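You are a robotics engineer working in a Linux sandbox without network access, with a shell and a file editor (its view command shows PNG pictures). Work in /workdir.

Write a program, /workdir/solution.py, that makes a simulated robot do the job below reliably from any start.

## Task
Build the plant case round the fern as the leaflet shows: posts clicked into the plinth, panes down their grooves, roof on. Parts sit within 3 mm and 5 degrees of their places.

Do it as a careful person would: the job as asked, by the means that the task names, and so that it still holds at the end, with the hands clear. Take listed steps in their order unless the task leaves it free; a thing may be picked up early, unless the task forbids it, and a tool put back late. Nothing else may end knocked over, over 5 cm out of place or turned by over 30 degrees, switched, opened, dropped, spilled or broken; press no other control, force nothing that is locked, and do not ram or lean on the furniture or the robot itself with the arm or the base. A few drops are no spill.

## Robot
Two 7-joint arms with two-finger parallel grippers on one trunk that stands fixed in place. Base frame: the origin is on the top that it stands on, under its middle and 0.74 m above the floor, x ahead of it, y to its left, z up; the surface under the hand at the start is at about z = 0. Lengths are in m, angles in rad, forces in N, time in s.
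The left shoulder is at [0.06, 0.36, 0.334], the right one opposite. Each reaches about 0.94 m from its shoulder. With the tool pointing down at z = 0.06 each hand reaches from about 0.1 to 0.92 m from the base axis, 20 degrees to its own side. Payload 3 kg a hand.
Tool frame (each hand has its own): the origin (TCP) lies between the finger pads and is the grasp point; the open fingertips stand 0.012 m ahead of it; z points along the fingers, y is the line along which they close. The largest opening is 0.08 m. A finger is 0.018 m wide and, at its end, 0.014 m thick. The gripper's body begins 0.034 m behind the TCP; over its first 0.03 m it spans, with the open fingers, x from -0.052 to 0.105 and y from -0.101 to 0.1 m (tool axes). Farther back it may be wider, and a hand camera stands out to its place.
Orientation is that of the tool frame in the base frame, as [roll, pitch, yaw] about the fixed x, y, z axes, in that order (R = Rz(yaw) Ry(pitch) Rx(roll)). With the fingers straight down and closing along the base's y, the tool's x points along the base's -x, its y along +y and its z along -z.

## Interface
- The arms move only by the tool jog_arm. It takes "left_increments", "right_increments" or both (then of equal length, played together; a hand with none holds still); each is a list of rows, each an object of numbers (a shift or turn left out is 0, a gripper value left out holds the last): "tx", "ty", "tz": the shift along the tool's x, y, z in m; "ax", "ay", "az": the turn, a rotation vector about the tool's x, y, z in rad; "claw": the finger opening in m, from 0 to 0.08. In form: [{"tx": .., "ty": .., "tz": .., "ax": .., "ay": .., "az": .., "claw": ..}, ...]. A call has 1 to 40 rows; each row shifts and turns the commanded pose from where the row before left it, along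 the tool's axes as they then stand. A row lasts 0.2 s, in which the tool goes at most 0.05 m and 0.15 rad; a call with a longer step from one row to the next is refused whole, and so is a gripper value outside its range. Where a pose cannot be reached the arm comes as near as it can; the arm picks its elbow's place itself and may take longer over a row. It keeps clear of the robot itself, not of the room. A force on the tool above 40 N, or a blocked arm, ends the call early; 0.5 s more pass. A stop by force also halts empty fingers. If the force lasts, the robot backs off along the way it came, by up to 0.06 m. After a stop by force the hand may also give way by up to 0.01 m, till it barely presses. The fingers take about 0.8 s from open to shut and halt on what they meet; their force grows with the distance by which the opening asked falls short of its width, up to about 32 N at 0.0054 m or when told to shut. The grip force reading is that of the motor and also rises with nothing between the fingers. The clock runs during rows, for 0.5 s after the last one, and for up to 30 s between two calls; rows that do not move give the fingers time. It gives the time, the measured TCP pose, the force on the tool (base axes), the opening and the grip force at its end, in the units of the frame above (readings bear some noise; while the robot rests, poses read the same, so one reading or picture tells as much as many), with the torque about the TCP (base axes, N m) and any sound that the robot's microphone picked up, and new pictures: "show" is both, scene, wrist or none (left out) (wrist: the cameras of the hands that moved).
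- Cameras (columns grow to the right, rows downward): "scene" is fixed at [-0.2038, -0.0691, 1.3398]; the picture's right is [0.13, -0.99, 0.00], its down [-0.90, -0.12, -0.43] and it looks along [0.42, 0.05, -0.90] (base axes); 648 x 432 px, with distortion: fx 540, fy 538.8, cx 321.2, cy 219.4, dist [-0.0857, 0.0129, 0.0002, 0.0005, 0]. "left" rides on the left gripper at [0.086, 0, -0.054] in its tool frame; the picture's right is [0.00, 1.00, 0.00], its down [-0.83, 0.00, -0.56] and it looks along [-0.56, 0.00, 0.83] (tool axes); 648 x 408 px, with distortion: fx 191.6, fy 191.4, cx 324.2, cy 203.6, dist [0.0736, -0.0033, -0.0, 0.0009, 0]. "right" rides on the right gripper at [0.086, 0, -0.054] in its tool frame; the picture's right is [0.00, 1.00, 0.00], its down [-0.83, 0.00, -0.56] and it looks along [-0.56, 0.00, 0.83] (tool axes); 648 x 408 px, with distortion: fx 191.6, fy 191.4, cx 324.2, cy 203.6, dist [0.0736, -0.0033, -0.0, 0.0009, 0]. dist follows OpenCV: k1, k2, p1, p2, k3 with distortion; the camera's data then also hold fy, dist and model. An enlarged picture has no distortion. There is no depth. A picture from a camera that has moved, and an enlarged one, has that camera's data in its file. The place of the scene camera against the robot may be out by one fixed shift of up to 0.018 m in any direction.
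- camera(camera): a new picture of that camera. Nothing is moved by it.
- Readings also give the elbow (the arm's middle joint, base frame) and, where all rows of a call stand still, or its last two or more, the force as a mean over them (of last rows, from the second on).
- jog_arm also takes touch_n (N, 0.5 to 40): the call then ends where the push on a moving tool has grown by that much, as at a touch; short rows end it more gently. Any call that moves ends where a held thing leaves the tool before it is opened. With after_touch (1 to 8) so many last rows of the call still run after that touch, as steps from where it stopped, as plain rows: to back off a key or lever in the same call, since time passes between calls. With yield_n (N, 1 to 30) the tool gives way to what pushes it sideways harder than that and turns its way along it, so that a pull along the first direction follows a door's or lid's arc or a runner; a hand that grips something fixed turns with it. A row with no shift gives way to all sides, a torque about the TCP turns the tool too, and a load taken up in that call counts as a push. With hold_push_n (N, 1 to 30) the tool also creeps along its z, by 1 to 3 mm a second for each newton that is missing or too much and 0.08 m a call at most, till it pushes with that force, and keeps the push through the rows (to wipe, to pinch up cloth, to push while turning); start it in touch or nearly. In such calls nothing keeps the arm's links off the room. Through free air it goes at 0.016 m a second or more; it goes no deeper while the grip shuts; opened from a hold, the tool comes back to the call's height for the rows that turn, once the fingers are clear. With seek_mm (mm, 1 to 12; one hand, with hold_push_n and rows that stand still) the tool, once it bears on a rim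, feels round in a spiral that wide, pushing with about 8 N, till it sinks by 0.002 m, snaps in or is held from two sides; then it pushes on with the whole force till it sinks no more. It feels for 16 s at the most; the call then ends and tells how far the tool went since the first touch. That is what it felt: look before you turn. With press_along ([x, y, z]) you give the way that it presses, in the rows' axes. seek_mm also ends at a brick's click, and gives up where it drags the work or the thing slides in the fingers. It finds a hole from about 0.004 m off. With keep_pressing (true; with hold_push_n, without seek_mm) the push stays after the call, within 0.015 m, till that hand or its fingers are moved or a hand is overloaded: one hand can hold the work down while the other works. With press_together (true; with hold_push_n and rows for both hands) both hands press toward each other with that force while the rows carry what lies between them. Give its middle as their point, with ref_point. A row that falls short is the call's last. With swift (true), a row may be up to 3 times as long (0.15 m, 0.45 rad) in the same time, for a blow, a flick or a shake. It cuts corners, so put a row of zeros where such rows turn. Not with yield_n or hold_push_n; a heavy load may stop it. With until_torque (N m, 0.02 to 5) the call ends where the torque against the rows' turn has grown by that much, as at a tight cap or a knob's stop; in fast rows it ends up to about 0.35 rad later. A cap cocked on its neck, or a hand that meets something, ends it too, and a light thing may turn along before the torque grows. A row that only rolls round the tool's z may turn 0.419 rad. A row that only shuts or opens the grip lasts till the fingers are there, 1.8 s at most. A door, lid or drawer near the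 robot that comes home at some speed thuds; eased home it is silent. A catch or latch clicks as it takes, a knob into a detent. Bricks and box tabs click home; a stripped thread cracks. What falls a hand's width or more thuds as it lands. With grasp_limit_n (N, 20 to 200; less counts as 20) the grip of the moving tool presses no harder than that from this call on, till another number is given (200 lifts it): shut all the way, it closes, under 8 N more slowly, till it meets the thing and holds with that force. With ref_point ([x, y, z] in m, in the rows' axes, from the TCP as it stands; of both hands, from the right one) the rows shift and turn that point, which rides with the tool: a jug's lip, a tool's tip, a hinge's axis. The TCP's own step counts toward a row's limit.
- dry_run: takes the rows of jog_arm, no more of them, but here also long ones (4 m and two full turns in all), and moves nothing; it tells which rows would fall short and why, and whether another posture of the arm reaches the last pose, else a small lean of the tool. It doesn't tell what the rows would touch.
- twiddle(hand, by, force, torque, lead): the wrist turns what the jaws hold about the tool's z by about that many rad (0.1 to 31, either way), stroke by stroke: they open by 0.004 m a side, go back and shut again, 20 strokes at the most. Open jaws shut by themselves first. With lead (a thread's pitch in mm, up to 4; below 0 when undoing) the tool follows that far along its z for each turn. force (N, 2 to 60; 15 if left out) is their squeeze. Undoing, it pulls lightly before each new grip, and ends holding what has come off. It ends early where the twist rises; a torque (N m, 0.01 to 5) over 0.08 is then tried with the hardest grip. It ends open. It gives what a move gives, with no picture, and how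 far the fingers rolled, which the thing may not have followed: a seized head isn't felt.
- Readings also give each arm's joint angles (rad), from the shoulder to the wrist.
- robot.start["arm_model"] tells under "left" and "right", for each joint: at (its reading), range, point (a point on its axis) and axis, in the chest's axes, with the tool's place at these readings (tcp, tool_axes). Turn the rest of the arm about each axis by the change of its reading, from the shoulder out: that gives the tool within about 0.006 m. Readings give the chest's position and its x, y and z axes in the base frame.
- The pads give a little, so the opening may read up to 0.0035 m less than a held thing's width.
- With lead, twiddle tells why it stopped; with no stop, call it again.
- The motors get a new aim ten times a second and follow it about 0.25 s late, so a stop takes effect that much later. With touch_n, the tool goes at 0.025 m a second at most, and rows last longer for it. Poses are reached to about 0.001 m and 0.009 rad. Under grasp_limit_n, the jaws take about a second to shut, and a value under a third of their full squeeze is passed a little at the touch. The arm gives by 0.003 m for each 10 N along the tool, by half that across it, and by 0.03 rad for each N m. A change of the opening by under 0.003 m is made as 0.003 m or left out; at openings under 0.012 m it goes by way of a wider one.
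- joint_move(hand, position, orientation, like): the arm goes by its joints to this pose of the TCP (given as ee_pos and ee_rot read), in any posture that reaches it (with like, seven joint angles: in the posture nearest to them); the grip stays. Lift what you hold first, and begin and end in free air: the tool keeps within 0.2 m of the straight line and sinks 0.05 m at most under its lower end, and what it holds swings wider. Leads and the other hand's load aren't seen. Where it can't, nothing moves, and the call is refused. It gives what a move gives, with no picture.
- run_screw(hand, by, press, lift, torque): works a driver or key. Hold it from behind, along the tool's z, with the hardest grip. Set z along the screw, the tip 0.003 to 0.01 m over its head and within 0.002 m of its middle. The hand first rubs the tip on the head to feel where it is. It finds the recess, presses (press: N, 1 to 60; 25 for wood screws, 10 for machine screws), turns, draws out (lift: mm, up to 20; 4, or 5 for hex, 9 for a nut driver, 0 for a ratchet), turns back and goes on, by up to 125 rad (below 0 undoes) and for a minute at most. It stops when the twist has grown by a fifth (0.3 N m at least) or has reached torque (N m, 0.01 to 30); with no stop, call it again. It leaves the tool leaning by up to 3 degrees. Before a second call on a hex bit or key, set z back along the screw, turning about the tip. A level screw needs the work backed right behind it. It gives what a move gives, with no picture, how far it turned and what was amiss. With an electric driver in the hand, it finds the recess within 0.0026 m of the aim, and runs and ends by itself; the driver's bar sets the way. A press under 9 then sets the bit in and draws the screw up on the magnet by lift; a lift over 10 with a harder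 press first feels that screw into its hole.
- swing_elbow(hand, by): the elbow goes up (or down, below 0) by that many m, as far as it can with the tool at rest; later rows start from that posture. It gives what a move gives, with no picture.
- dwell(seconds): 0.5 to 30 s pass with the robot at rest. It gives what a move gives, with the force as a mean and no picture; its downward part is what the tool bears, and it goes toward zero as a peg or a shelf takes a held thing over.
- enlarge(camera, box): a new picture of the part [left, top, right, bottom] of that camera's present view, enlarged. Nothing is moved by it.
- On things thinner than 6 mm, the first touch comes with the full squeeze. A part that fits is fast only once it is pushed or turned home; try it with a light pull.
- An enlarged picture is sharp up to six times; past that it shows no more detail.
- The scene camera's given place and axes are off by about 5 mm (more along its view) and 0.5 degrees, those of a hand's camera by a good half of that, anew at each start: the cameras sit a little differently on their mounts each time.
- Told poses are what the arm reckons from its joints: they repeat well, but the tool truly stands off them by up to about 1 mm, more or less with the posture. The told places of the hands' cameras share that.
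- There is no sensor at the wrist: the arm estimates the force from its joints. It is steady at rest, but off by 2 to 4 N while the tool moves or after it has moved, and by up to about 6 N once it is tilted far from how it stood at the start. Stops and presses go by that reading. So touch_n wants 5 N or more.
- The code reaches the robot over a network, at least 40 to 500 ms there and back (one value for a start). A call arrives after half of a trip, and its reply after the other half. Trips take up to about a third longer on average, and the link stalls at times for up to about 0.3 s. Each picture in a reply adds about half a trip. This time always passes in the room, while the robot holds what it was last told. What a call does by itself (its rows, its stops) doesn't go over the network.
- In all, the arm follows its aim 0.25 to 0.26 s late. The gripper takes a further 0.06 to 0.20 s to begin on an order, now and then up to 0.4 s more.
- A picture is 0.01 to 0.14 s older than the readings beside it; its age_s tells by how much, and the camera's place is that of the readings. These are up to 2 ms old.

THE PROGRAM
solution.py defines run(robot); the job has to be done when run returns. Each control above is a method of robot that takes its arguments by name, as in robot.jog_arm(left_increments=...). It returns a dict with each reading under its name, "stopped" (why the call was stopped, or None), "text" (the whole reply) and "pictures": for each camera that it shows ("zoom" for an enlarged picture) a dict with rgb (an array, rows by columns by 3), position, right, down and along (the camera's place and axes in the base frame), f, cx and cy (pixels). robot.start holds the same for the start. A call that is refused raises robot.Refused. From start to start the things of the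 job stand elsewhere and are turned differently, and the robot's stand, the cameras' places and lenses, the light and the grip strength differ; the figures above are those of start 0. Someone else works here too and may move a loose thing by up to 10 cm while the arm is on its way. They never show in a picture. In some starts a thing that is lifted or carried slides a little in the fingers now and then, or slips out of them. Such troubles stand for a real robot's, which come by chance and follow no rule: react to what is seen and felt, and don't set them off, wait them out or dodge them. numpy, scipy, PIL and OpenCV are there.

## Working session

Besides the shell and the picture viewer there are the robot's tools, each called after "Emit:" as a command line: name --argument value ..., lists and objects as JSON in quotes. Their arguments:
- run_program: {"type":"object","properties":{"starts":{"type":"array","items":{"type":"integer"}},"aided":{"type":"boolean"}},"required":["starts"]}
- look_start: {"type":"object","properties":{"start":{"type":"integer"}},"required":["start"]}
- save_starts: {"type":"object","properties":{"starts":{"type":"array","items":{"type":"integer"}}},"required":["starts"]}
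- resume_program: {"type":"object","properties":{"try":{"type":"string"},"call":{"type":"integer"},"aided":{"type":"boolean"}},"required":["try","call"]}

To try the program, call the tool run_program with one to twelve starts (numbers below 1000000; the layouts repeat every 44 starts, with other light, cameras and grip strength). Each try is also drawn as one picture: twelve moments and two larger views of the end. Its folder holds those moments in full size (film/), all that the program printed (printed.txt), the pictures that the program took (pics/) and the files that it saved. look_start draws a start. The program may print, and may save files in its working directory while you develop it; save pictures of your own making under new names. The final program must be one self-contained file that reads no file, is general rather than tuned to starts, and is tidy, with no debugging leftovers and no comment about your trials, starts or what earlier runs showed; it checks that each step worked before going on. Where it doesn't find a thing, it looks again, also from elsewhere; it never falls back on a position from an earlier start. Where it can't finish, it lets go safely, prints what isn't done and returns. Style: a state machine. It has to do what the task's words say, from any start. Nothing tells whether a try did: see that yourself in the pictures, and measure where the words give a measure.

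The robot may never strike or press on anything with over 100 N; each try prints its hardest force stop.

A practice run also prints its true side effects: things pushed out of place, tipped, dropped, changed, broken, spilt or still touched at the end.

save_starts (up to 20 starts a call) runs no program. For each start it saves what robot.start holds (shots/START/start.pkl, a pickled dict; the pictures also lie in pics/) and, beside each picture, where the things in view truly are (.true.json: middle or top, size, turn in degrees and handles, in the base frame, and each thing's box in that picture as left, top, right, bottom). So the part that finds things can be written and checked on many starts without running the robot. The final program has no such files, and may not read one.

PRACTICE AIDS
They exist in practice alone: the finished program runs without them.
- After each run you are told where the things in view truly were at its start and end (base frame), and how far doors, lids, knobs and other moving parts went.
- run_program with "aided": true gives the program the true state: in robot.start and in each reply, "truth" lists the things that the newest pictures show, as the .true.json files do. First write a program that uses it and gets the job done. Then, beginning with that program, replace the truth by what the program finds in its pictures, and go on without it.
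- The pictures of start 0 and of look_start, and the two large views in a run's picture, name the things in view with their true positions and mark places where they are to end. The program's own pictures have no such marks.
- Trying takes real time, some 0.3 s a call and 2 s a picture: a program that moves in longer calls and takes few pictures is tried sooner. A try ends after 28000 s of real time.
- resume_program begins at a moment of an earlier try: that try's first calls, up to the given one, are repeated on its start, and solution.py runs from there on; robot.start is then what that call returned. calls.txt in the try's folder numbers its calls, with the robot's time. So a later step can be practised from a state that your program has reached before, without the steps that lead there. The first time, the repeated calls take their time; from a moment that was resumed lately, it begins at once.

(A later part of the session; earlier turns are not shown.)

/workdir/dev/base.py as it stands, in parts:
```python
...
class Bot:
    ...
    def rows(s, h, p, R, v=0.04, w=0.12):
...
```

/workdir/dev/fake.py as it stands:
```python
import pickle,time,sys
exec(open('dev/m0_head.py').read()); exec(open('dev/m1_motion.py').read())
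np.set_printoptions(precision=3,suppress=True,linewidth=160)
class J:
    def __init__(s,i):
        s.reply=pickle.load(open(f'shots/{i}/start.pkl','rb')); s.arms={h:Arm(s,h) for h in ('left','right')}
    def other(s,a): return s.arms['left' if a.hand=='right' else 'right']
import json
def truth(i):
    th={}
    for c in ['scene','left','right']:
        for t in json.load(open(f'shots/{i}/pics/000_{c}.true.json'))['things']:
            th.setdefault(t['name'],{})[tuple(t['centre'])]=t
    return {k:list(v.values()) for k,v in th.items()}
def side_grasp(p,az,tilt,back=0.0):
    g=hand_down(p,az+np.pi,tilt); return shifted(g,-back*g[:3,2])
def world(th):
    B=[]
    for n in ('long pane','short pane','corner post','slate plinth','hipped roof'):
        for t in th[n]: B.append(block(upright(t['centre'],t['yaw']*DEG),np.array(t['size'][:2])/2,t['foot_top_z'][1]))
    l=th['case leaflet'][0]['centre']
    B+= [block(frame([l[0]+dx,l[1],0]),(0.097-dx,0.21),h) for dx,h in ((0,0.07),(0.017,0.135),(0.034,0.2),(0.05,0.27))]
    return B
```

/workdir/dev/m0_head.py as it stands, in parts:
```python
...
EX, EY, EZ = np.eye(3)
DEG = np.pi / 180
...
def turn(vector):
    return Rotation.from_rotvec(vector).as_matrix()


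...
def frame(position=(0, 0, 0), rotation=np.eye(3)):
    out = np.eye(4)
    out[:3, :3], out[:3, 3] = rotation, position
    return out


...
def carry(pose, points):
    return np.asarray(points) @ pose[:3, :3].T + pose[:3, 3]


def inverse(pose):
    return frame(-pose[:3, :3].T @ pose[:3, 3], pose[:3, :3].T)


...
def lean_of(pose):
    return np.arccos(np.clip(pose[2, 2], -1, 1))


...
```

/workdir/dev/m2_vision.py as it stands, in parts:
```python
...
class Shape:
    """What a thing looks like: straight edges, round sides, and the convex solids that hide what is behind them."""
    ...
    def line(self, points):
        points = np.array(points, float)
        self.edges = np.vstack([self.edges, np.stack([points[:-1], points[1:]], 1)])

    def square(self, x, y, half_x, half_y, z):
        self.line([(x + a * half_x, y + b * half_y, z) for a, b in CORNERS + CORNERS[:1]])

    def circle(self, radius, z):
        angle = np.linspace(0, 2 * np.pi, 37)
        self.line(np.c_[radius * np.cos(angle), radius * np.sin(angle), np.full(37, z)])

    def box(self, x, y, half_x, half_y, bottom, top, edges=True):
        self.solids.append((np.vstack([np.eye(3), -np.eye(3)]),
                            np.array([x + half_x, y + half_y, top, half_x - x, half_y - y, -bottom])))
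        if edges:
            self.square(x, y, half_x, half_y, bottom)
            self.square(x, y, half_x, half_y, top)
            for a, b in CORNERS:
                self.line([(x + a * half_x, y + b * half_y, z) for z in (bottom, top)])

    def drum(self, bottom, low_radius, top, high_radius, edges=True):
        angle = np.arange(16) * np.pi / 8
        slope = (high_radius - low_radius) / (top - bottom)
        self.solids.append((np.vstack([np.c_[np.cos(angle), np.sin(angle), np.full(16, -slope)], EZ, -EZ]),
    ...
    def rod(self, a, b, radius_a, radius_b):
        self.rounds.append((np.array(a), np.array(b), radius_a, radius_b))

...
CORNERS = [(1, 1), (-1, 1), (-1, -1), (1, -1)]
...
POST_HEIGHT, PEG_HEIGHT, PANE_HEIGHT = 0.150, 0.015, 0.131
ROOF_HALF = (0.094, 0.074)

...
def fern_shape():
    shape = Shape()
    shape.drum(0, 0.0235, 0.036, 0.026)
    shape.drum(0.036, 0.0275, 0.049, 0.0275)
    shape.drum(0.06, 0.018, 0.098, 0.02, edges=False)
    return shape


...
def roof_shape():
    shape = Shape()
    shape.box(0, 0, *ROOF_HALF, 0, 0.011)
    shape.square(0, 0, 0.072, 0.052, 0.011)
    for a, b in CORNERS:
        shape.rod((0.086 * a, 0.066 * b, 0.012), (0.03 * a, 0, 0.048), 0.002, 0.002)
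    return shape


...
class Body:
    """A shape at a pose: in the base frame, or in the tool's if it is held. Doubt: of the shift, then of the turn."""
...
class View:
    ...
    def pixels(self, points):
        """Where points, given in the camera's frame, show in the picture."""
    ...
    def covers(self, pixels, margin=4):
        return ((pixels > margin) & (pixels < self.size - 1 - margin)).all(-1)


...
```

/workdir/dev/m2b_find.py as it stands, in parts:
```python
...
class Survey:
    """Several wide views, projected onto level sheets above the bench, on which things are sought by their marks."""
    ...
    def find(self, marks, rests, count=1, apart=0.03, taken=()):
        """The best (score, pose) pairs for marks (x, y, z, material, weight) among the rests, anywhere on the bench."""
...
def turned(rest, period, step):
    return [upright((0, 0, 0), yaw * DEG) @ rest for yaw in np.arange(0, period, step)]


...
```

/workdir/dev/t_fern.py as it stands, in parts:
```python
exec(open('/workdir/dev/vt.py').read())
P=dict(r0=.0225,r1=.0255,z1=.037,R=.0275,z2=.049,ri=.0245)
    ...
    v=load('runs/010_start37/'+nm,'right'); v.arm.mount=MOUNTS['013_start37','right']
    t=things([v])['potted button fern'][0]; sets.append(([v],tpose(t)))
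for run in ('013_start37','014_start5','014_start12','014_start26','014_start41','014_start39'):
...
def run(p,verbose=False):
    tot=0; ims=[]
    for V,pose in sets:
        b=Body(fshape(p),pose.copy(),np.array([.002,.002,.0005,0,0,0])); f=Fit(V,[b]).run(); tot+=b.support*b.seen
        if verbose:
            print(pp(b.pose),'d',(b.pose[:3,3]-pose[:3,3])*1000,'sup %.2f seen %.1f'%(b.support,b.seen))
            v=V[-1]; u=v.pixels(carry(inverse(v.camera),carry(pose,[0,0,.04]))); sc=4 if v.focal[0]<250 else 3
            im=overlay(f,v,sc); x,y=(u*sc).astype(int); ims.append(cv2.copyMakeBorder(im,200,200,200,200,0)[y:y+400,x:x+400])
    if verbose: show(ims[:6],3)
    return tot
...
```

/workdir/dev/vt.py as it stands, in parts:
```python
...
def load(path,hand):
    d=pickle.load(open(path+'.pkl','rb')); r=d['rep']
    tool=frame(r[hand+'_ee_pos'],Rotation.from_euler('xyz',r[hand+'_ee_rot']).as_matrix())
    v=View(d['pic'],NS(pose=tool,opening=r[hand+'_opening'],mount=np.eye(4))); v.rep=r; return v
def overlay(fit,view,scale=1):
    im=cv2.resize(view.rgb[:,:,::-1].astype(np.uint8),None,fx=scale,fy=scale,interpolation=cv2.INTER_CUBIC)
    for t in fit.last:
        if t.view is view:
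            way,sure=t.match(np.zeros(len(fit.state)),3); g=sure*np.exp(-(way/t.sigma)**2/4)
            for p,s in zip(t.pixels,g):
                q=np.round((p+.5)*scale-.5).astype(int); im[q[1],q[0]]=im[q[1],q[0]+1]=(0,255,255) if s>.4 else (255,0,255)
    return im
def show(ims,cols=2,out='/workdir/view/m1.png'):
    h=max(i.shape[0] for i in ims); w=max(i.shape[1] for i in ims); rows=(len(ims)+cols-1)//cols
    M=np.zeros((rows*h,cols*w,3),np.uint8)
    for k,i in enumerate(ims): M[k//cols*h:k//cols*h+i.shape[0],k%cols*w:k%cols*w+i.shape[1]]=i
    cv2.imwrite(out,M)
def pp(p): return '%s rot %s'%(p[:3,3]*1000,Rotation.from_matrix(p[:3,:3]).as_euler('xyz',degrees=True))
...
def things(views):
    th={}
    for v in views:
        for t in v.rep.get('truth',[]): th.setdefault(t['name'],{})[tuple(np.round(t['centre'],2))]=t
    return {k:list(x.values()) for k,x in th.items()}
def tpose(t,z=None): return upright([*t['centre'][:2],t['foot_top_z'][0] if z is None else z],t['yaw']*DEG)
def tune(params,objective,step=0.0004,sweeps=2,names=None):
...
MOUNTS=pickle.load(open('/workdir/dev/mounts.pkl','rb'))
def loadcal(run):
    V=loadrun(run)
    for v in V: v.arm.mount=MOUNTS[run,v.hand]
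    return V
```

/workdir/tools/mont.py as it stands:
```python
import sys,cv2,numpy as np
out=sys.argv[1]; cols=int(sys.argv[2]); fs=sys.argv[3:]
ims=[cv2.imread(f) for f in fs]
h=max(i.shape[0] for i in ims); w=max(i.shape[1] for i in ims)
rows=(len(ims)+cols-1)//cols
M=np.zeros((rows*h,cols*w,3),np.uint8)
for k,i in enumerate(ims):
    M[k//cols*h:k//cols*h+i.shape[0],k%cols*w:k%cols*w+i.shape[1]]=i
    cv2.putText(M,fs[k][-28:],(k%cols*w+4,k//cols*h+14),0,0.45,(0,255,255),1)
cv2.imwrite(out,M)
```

View /workdir/view/m1.png

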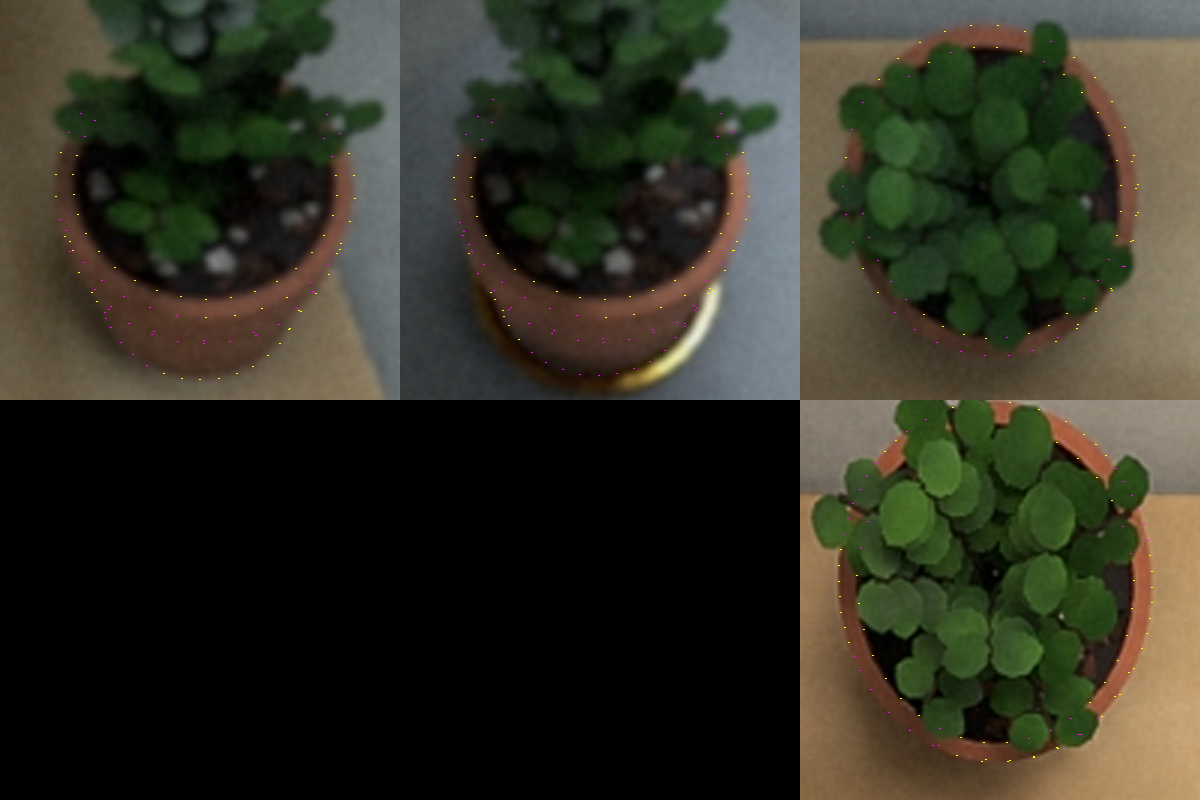

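```bash
cd /workdir && cat > dev/t_fern2.py <<'EOF'
exec(open('/workdir/dev/vt.py').read())
P=dict(r0=.021,r1=.025,z1=.038,R=.0275,z2=.0497,ri=.0244)
def fshape(p):
    s=Shape(); s.drum(0,p['r0'],p['z1'],p['r1']); s.drum(p['z1'],p['R'],p['z2'],p['R']); s.circle(p['ri'],p['z2']); s.drum(0.056,0.02,0.098,0.016,edges=False); return s
sets=[]
for run in ('013_start1','013_start16','014_start46','014_start33','014_start50'):
    A=loadcal(run); S=Survey([v for v in A if v.label=='survey'])
    sc,pose=S.find(FERN_MARKS,turned(frame([0,0,.028],turn(EY*90*DEG)),360,15))[0]
    V=[v for v in A if v.hand=='right' and v.label=='close']
    t=things(A)['potted button fern'][0]; print(run,sc,t['centre'],t['yaw'],t['tilt'],t['foot_top_z'],carry(pose,[0,0,.05]))
    sets.append((V,pose))
def run(p,verbose=False):
    tot=0; ims=[]
    for V,pose in sets:
        b=Body(fshape(p),pose.copy(),np.array([.004,.004,.003,.1,.1,.1])); f=Fit(V,[b]).run(); tot+=b.support*b.seen
        if verbose:
            print(carry(b.pose,[0,0,.0505]),'lean',lean_of(b.pose)/DEG,'sup %.2f seen %.1f'%(b.support,b.seen))
            v=V[-1]; u=v.pixels(carry(inverse(v.camera),carry(pose,[0,0,.04]))); sc=4 if v.focal[0]<250 else 3
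            if not v.covers(u): v=V[0]; u=v.pixels(carry(inverse(v.camera),carry(pose,[0,0,.04]))); sc=4
            im=overlay(f,v,sc); x,y=(u*sc).astype(int); ims.append(cv2.copyMakeBorder(im,200,200,200,200,0)[y:y+400,x:x+400])
    if verbose: show(ims[:6],3)
    return tot
np.set_printoptions(precision=4)
run(P,True)
EOF
python3 dev/t_fern2.py
```

```text
013_start1 0.7331333955128987 [0.14, -0.202, 0.027] -103.0 90 [-0.011, 0.065] [ 0.14 -0.21  0.03]
013_start16 0.715454339981079 [0.29, -0.155, 0.037] 2.0 73 [-0.004, 0.079] [ 0.29 -0.16  0.03]
014_start46 0.7853707472483316 [0.234, -0.143, 0.027] 14.0 90 [-0.005, 0.059] [ 0.24 -0.15  0.03]
014_start33 0.796177307764689 [0.128, -0.126, 0.027] -82.0 90 [-0.011, 0.065] [ 0.13 -0.12  0.03]
014_start50 0.7765026092529296 [0.158, -0.23, 0.027] 75.0 92 [-0.007, 0.061] [ 0.16 -0.23  0.03]
[ 0.1426 -0.2007  0.0291] lean 91.27919931746908 sup 0.48 seen 14.0
[ 0.2923 -0.1572  0.0297] lean 85.30930906918276 sup 0.28 seen 23.1
[ 0.2342 -0.1431  0.0273] lean 88.10895555959593 sup 0.42 seen 27.3
[ 0.1301 -0.1253  0.0294] lean 91.0360504036405 sup 0.49 seen 13.1
[ 0.1547 -0.228   0.0265] lean 82.87983570149511 sup 0.36 seen 19.5
```

View /workdir/view/m1.png

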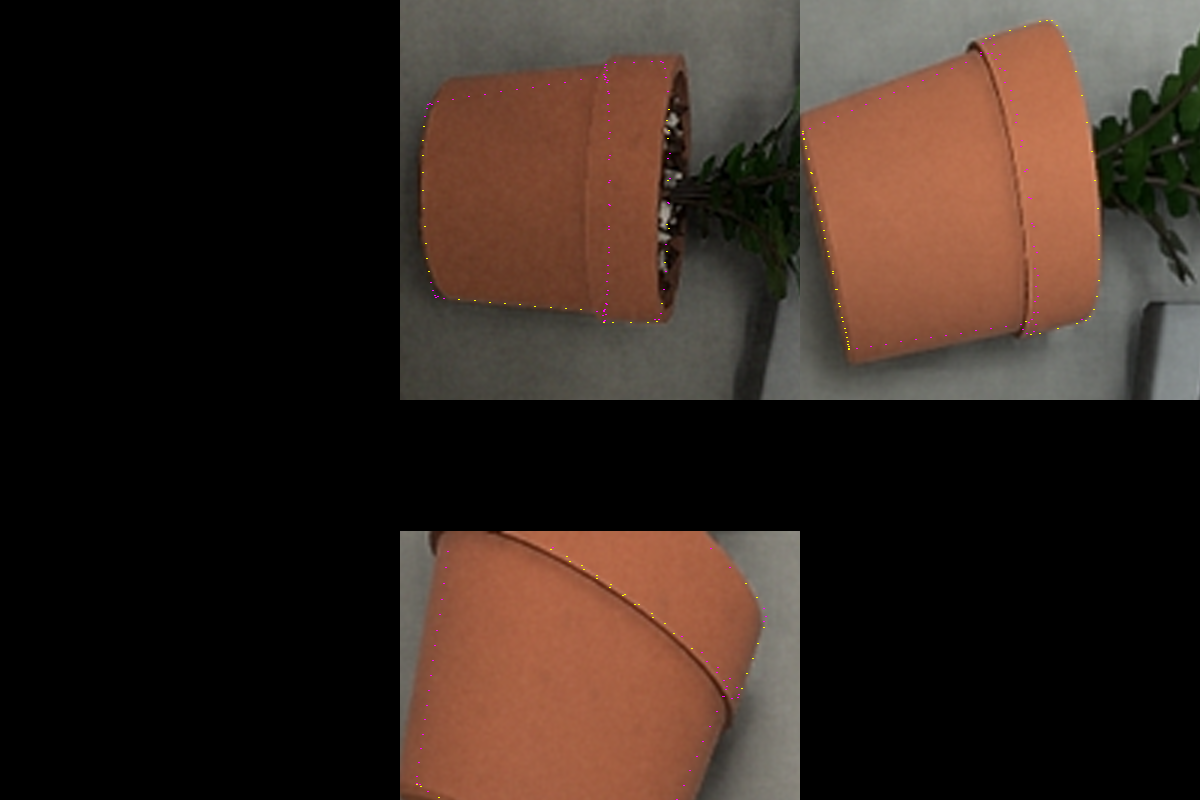

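```bash
cd /workdir && cat >> dev/t_fern2.py <<'EOF'
P.update(r0=.0235,r1=.026,z1=.0355,R1=.0272)
def fshape(p):
    s=Shape(); s.drum(0,p['r0'],p['z1'],p['r1'],edges=False); s.circle(p['r0'],0); s.rod(EZ*0,EZ*p['z1'],p['r0'],p['r1']); s.drum(p['z1'],p['R1'],p['z2'],p['R']); s.circle(p['ri'],p['z2']); s.drum(0.056,0.02,0.098,0.016,edges=False); return s
new=[]
for V,pose in sets:
    b=Body(fshape(P),pose.copy(),np.array([.004,.004,.003,.1,.1,.1])); Fit(V,[b]).run(); b.doubt=np.array([.003,.003,.003,.1,.1,.1]); Fit(V,[b]).run(); new.append((V,b.pose))
sets=new
tune(P,run,step=0.0004,sweeps=2,names=['r0','r1','z1','R1','z2','R'])
run(P,True)
EOF
python3 dev/t_fern2.py | tail -7
```

```text
r0 23.61 (61.2 61.5 61.4) | r1 25.99 (61.0 61.5 61.0) | z1 36.30 (60.7 61.6 63.5) | R1 27.05 (62.4 62.9 59.6) | z2 50.50 (62.2 62.8 66.1) | R 27.65 (59.9 64.2 63.6) | 
r0 23.83 (62.4 64.1 64.2) | r1 26.19 (58.3 64.3 64.3) | z1 36.81 (62.9 64.6 65.3) | R1 27.48 (64.0 64.9 65.2) | z2 50.41 (65.0 65.3 64.4) | R 27.51 (64.8 65.4 61.7) | 
[ 0.1414 -0.2018  0.0272] lean 89.34992432203687 sup 0.73 seen 14.2
[ 0.2912 -0.1549  0.0336] lean 73.03709928641061 sup 0.53 seen 29.3
[ 0.234  -0.1431  0.026 ] lean 87.91368361117816 sup 0.69 seen 23.4
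[ 0.1297 -0.1269  0.0277] lean 89.28252879817141 sup 0.66 seen 13.6
[ 0.1575 -0.2295  0.0254] lean 91.42284044305109 sup 0.68 seen 21.5
```

```bash
cd /workdir && python3 - <<'EOF'
import re
p='dev/m2_vision.py'; s=open(p).read()
s=s.replace("""    shape.drum(0, 0.0235, 0.036, 0.026)
    shape.drum(0.036, 0.0275, 0.049, 0.0275)
    shape.drum(0.06, 0.018, 0.098, 0.02, edges=False)
""","""    shape.drum(0, 0.0238, 0.0367, 0.0261, edges=False)
    shape.circle(0.0238, 0)
    shape.rod(EZ * 0, EZ * 0.0367, 0.0238, 0.0261)
    shape.drum(0.0367, 0.0274, 0.0502, 0.0275)
    shape.circle(0.0244, 0.0502)
    shape.drum(0.058, 0.018, 0.098, 0.018, edges=False)
""")
open(p,'w').write(s)
EOF
python3 tools/mont.py view/m1.png 2 runs/012_start37/roof_az.png runs/012_start37/roof_b2.png runs/012_start37/roof_c.png runs/012_start37/roof_f.png
```

```text
(no output)
```

View /workdir/view/m1.png

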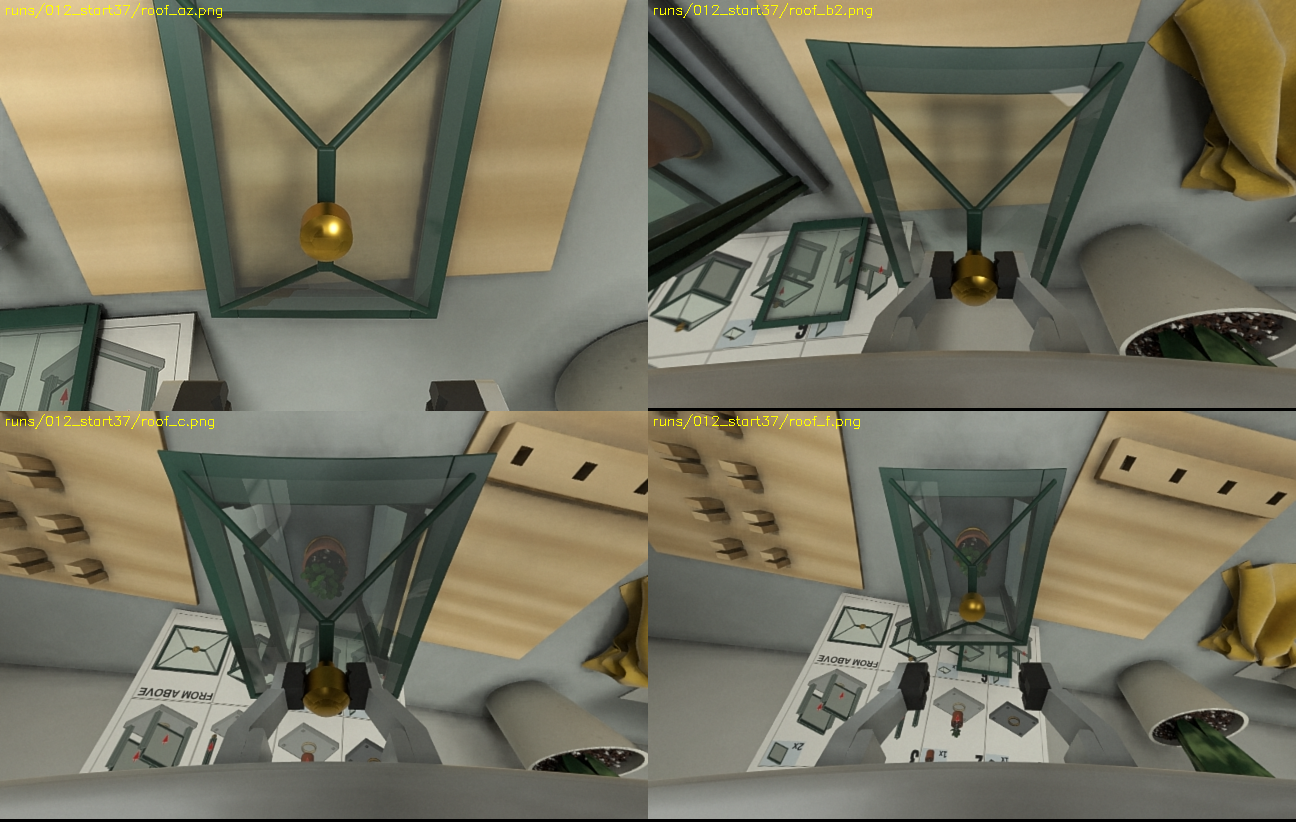

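```bash
cd /workdir && cat > dev/t_roof.py <<'EOF'
exec(open('/workdir/dev/vt.py').read())
P=dict(X=.094,Y=.074,top=.011,ix=.074,iy=.054,iz=.007,hx=.085,hy=.065,hz=.013,rx=.027,rz=.05,rr=.002,ry=.004,rt=.053,kr=.011,k0=.058,k1=.070)
def rshape(p):
    s=Shape(); s.box(0,0,p['X'],p['Y'],0,p['top']); s.square(0,0,p['ix'],p['iy'],p['top'])
    for a,b in CORNERS: s.rod((p['hx']*a,p['hy']*b,p['hz']),(p['rx']*a,0,p['rz']),p['rr'],p['rr'])
    s.square(0,0,p['rx'],p['ry'],p['rt'])
    s.rod(EZ*p['k0'],EZ*p['k1'],p['kr'],p['kr']); s.drum(p['k0'],p['kr'],.076,p['kr'],edges=False)
    return s
sets=[]
def L(nm):
    v=load('runs/012_start37/'+nm,'left'); v.arm.mount=MOUNTS['013_start37','left']; return v
V=[L('roof_a'),L('roof_az'),L('roof_b')]; sets.append((V,tpose(things(V)['hipped roof'][0])))
for run in ('014_start5','014_start12','014_start26','014_start41'):
    V=[v for v in loadcal(run) if v.hand=='left' and v.label=='close']
    sets.append((V,tpose(things(V)['hipped roof'][0])))
def run(p,verbose=False):
    tot=0; ims=[]
    for k,(V,pose) in enumerate(sets):
        b=Body(rshape(p),pose.copy(),np.array([.001,.001,.0003,0,0,.01])); f=Fit(V,[b]).run(); tot+=b.support*b.seen
        if verbose:
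            print(pp(b.pose),'d',(b.pose[:3,3]-pose[:3,3])*1000,'sup %.2f seen %.1f'%(b.support,b.seen))
            if k==0: ims+=[overlay(f,V[1],2)[:,300:1000],overlay(f,V[2],2)[:,300:1000]]
    if verbose: show(ims,2)
    return tot
tune(P,run,step=0.0006,sweeps=3,names=['X','Y','top','ix','iy','hx','hy','hz','rx','rz','rr','ry','rt','kr'])
run(P,True)
EOF
time python3 dev/t_roof.py | sed 's/([^)]*)//g'
```

```text
X 93.65  | Y 73.70  | top 11.31  | ix 72.80  | iy 55.20  | hx 86.20  | hy 65.90  | hz 12.79  | rx 28.20  | rz 48.80  | rr 2.02  | ry 3.70  | rt 51.80  | kr 10.51  | 
X 93.79  | Y 73.64  | top 11.10  | ix 74.00  | iy 55.57  | hx 85.75  | hy 65.77  | hz 12.15  | rx 28.04  | rz 48.61  | rr 2.06  | ry 3.74  | rt 50.60  | kr 10.64  | 
X 93.70  | Y 73.66  | top 10.84  | ix 73.77  | iy 55.83  | hx 85.64  | hy 65.71  | hz 12.13  | rx 27.99  | rz 48.46  | rr 2.07  | ry 3.85  | rt 49.40  | kr 10.63  | 
[451.53 303.02   8.98] rot [  0.   -0.  174.6] d [-0.47  0.02 -0.02] sup 0.65 seen 110.1
[401.36 320.83   9.22] rot [   0.     -0.01 -125.89] d [-0.64 -0.17  0.22] sup 0.59 seen 61.8
[447.56 412.99   9.07] rot [  -0.01   -0.   -178.07] d [-0.44 -0.01  0.07] sup 0.50 seen 40.3
[505.96 386.63   8.87] rot [-0.01  0.   -3.9 ] d [-0.04 -1.37 -0.13] sup 0.52 seen 20.6
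[437.34 290.06   8.92] rot [ -0.01  -0.01 -74.92] d [-0.66 -0.94 -0.08] sup 0.57 seen 49.2
real	1m51.777s
user	3m11.623s
sys	0m1.017s
```

View /workdir/view/m1.png

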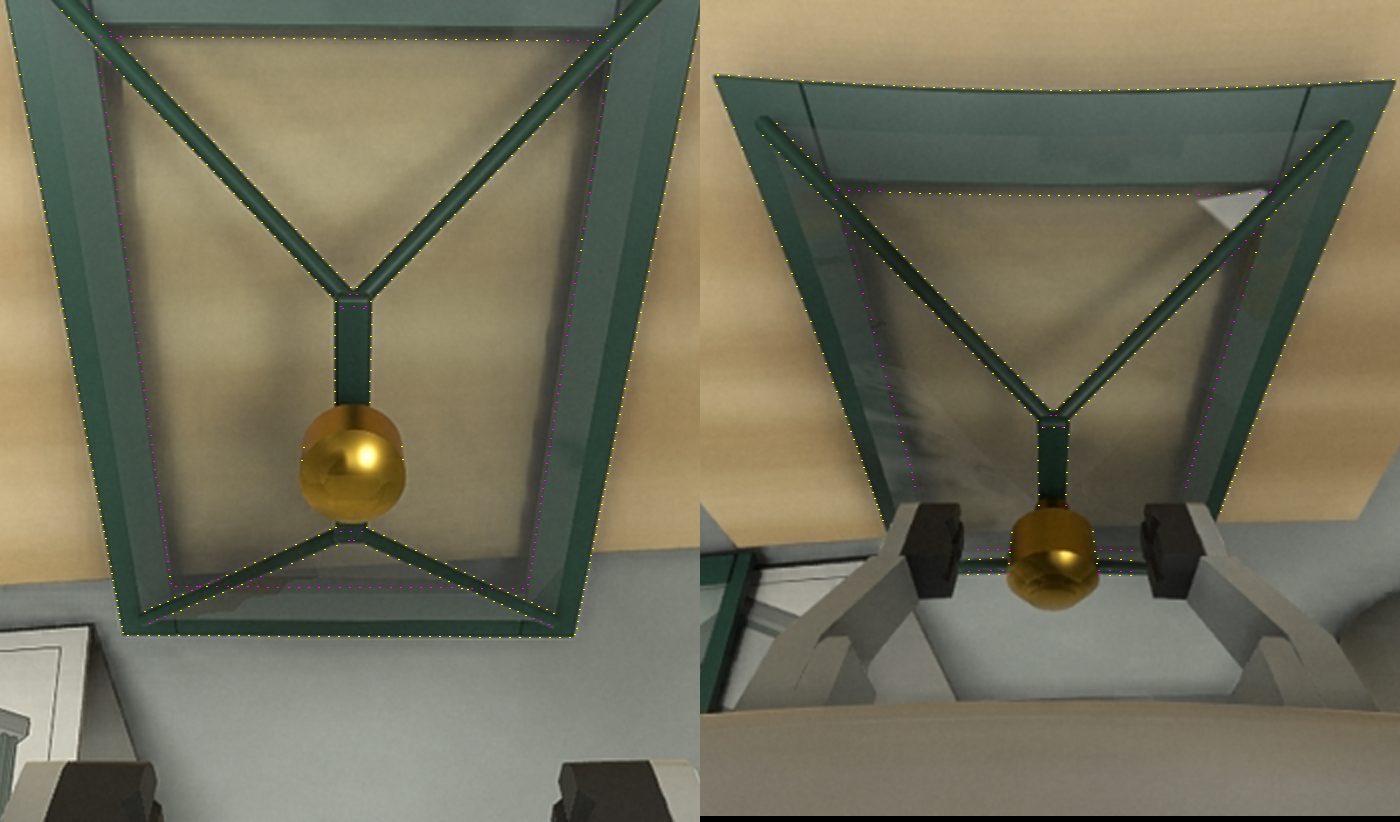

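```bash
cd /workdir && grep -n "def fern_shape" -A 10 dev/m2_vision.py
```

```text
82:def fern_shape():
83-    shape = Shape()
84-    shape.drum(0, 0.0238, 0.0367, 0.0261, edges=False)
85-    shape.circle(0.0238, 0)
86-    shape.rod(EZ * 0, EZ * 0.0367, 0.0238, 0.0261)
87-    shape.drum(0.0367, 0.0274, 0.0502, 0.0275)
88-    shape.circle(0.0244, 0.0502)
89-    shape.drum(0.058, 0.018, 0.098, 0.018, edges=False)
90-    return shape
91-
92-
```

```bash
cd /workdir && python3 - <<'EOF'
p='dev/m2_vision.py'; s=open(p).read()
s=s.replace("""    shape.square(0, 0, 0.072, 0.052, 0.011)
    for a, b in CORNERS:
        shape.rod((0.086 * a, 0.066 * b, 0.012), (0.03 * a, 0, 0.048), 0.002, 0.002)
""","""    for a, b in CORNERS:
        shape.rod((0.0857 * a, 0.0657 * b, 0.0121), (0.028 * a, 0, 0.0485), 0.002, 0.002)
    for side in (-1, 1):
        shape.line([(x, 0.0039 * side, 0.049) for x in (-0.026, 0.026)])
    shape.drum(0.056, 0.011, 0.076, 0.011, edges=False)
""").replace("ROOF_HALF = (0.094, 0.074)","ROOF_HALF = (0.0937, 0.0737)")
open(p,'w').write(s)
EOF
grep -v TRUTH runs/011_start37/printed.txt | sed -n 8,27p | cut -c1-260; echo; grep -v TRUTH runs/012_start37/printed.txt | tail -12 | cut -c1-260
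```

```text
11 jog_arm left t 60.0 [0.259, 0.1924, 0.2074] [3.142, -0.784, 3.124] F [0.1, -0.4, 1.9] o 0.018   
12 joint_move left t 63.1 [0.488, -0.0241, 0.2036] [-3.141, -0.787, 0.213] F [-1.2, 0.2, 1.7] o 0.018   [-0.0375  0.0029  0.0394 -0.0002 -0.0056  0.0094  0.003 ]
13 jog_arm left t 64.0 [0.4878, -0.0245, 0.1646] [3.14, -0.787, 0.206] F [-1.2, 0.9, 1.5] o 0.018   
16 jog_arm left t 66.8 [0.488, -0.0238, 0.1429] [3.14, -0.787, 0.204] F [-1.8, 0.3, 1.5] o 0.018 stopped in row 9 (left hand): the force on the tool changed by as much as was asked; the commanded pose now lies on the row's line, as far along as the tool got {'
18 jog_arm left t 68.1 [0.4879, -0.0237, 0.1428] [3.14, -0.787, 0.206] F [-2.1, 1.3, 5.2] o 0.018   
19 jog_arm left t 69.3 [0.4883, -0.0236, 0.1427] [3.138, -0.783, 0.216] F [-2.0, 1.5, 11.3] o 0.018   
21 jog_arm left t 70.5 [0.4881, -0.0241, 0.1427] [3.14, -0.785, 0.215] F [-1.4, 1.1, 14.4] o 0.018   
22 jog_arm left t 71.7 [0.4885, -0.0243, 0.1426] [3.141, -0.784, 0.213] F [-2.8, 2.5, 19.3] o 0.018   
23 jog_arm left t 72.9 [0.4884, -0.0242, 0.1416] [3.141, -0.784, 0.213] F [-3.9, 4.6, 21.7] o 0.018  {'heard': 'snap'} 
25 jog_arm left t 73.8 [0.4883, -0.0241, 0.1416] [3.14, -0.786, 0.213] F [-1.4, 2.2, 18.7] o 0.018   
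26 jog_arm left t 75.4 [0.4882, -0.024, 0.1416] [3.136, -0.787, 0.215] F [2.8, -1.1, 8.4] o 0.018   
28 jog_arm left t 76.3 [0.4882, -0.024, 0.1416] [3.138, -0.785, 0.213] F [2.9, -2.0, 3.1] o 0.018   
29 jog_arm left t 77.7 [0.4882, -0.0239, 0.1414] [3.138, -0.784, 0.213] F [-2.0, 0.7, 0.0] o 0.0399   
30 jog_arm left t 78.8 [0.486, -0.0243, 0.2108] [-3.131, -0.783, 0.194] F [-2.0, 0.5, 0.6] o 0.0399   
32 joint_move left t 82.0 [0.2604, 0.2618, 0.2175] [-3.138, -0.782, 3.12] F [0.8, -0.2, 3.3] o 0.0399   [ 0.0213 -0.002  -0.0227  0.0009 -0.0044 -0.0015  0.0023]
33 jog_arm left t 82.8 [0.2605, 0.2618, 0.2174] [-3.138, -0.782, 3.119] F [0.7, -0.2, 3.3] o 0.0399   
36 jog_arm left t 84.5 [0.2607, 0.2626, 0.1467] [3.132, -0.789, 3.136] F [-0.5, -0.5, 2.5] o 0.0399   
38 jog_arm left t 85.9 [0.2607, 0.2626, 0.1467] [3.136, -0.787, 3.131] F [-0.5, -0.2, 3.0] o 0.018   
39 jog_arm left t 87.5 [0.26, 0.2617, 0.2076] [3.136, -0.787, 3.131] F [-2.6, -1.3, 1.0] o 0.018   
40 joint_move left t 89.8 [0.3028, 0.0971, 0.2061] [2.885, -0.785, -2.758] F [0.3, -1.5, 2.7] o 0.018   [ 0.0266 -0.0044 -0.0292  0.0045  0.0044  0.0003 -0.0057]

122 jog_arm left t 321.0 [0.4527, 0.3037, 0.1751] [-3.14, -0.005, 3.055] F [0.5, -1.8, -0.1] o 0.0219   
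124 joint_move left t 323.3 [0.4557, 0.0879, 0.2978] [-3.067, 0.271, 3.021] F [-1.4, -1.5, 1.4] o 0.0219   [-0.037  -0.0031  0.0328  0.0021  0.0197 -0.0007 -0.0176]
125 joint_move left t 325.5 [0.3975, 0.0183, 0.2749] [3.141, 0.0, -2.932] F [0.6, -0.8, 0.6] o 0.0219   [-0.0286 -0.002   0.0267 -0.0007  0.0031  0.0016 -0.0046]
126 jog_arm left t 326.5 [0.3966, 0.0175, 0.2358] [3.141, 0.0, -2.932] F [0.2, -1.5, 0.5] o 0.0219   
      err mm [-0.4 -0.5  0.8] mrad [0.5797 0.1233 0.1531]
127 jog_arm left t 327.3 [0.3966, 0.0176, 0.2347] [3.141, 0.0, -2.932] F [0.2, -1.5, 0.8] o 0.0219   
      err mm [-0.4 -0.4 -0.3] mrad [0.5797 0.1233 0.1531]
130 jog_arm left t 329.6 [0.3967, 0.0179, 0.218] [3.141, 0.002, -2.932] F [-0.9, 0.7, 2.2] o 0.0219 stopped in row 8 (left hand): the force on the tool changed by as much as was asked; the commanded pose now lies on the row's line, as far along as the tool got
132 jog_arm left t 330.9 [0.3968, 0.0175, 0.2173] [-3.14, 0.007, -2.929] F [-3.9, 0.8, 14.0] o 0.0219   
134 jog_arm left t 331.8 [0.3966, 0.0179, 0.2175] [-3.14, 0.005, -2.932] F [-1.4, 0.4, 3.3] o 0.0219   
135 jog_arm left t 332.9 [0.3968, 0.0179, 0.2165] [-3.14, -0.003, -2.932] F [-0.2, 0.2, 2.0] o 0.05   
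136 jog_arm left t 334.3 [0.3964, 0.0186, 0.2965] [-3.14, -0.003, -2.932] F [-0.5, -1.3, 1.3] o 0.05   
```

```bash
cd /workdir && cat > /tmp/t.py <<'EOF'
exec(open('dev/fake.py').read())
from collections import Counter
names=Counter(); rows=[]
for i in range(44):
    th=truth(i); names.update(th.keys())
    p=th.get('potted snake plant'); r=th['hipped roof'][0]
    if p: rows.append((round(float(np.hypot(*(np.array(p[0]['centre'])-r['centre'])[:2])),3),i,p[0]['centre'][:2],p[0]['size'],r['centre'][:2],th['case leaflet'][0]['yaw']))
for r in sorted(rows)[:6]+sorted(rows)[-2:]: print(r)
print(len(rows),names, set(r[-1] for r in rows))
EOF
python3 /tmp/t.py
```

```text
(0.256, 30, [0.603, 0.485], [0.156, 0.171, 0.578], [0.437, 0.29], -90.0)
(0.261, 35, [0.653, 0.635], [0.156, 0.171, 0.578], [0.479, 0.44], -90.0)
(0.264, 38, [0.603, 0.485], [0.156, 0.171, 0.578], [0.458, 0.264], -90.0)
(0.268, 12, [0.653, 0.585], [0.156, 0.171, 0.578], [0.448, 0.413], -90.0)
(0.274, 0, [0.652, 0.485], [0.156, 0.171, 0.578], [0.471, 0.279], -90.0)
(0.277, 20, [0.652, 0.485], [0.156, 0.171, 0.578], [0.473, 0.273], -90.0)
(0.406, 4, [0.652, 0.635], [0.156, 0.171, 0.578], [0.396, 0.32], -90.0)
(0.414, 6, [0.652, 0.485], [0.156, 0.171, 0.578], [0.378, 0.175], -90.0)
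44 Counter({'slate plinth': 44, 'long pane': 44, 'short pane': 44, 'hipped roof': 44, 'corner post': 44, 'case leaflet': 44, 'potted snake plant': 44, 'right case parts board': 41, 'left case parts board': 41, 'potted button fern': 36, 'yellow cloth': 21}) {-91.0, -90.0, -89.0}
```

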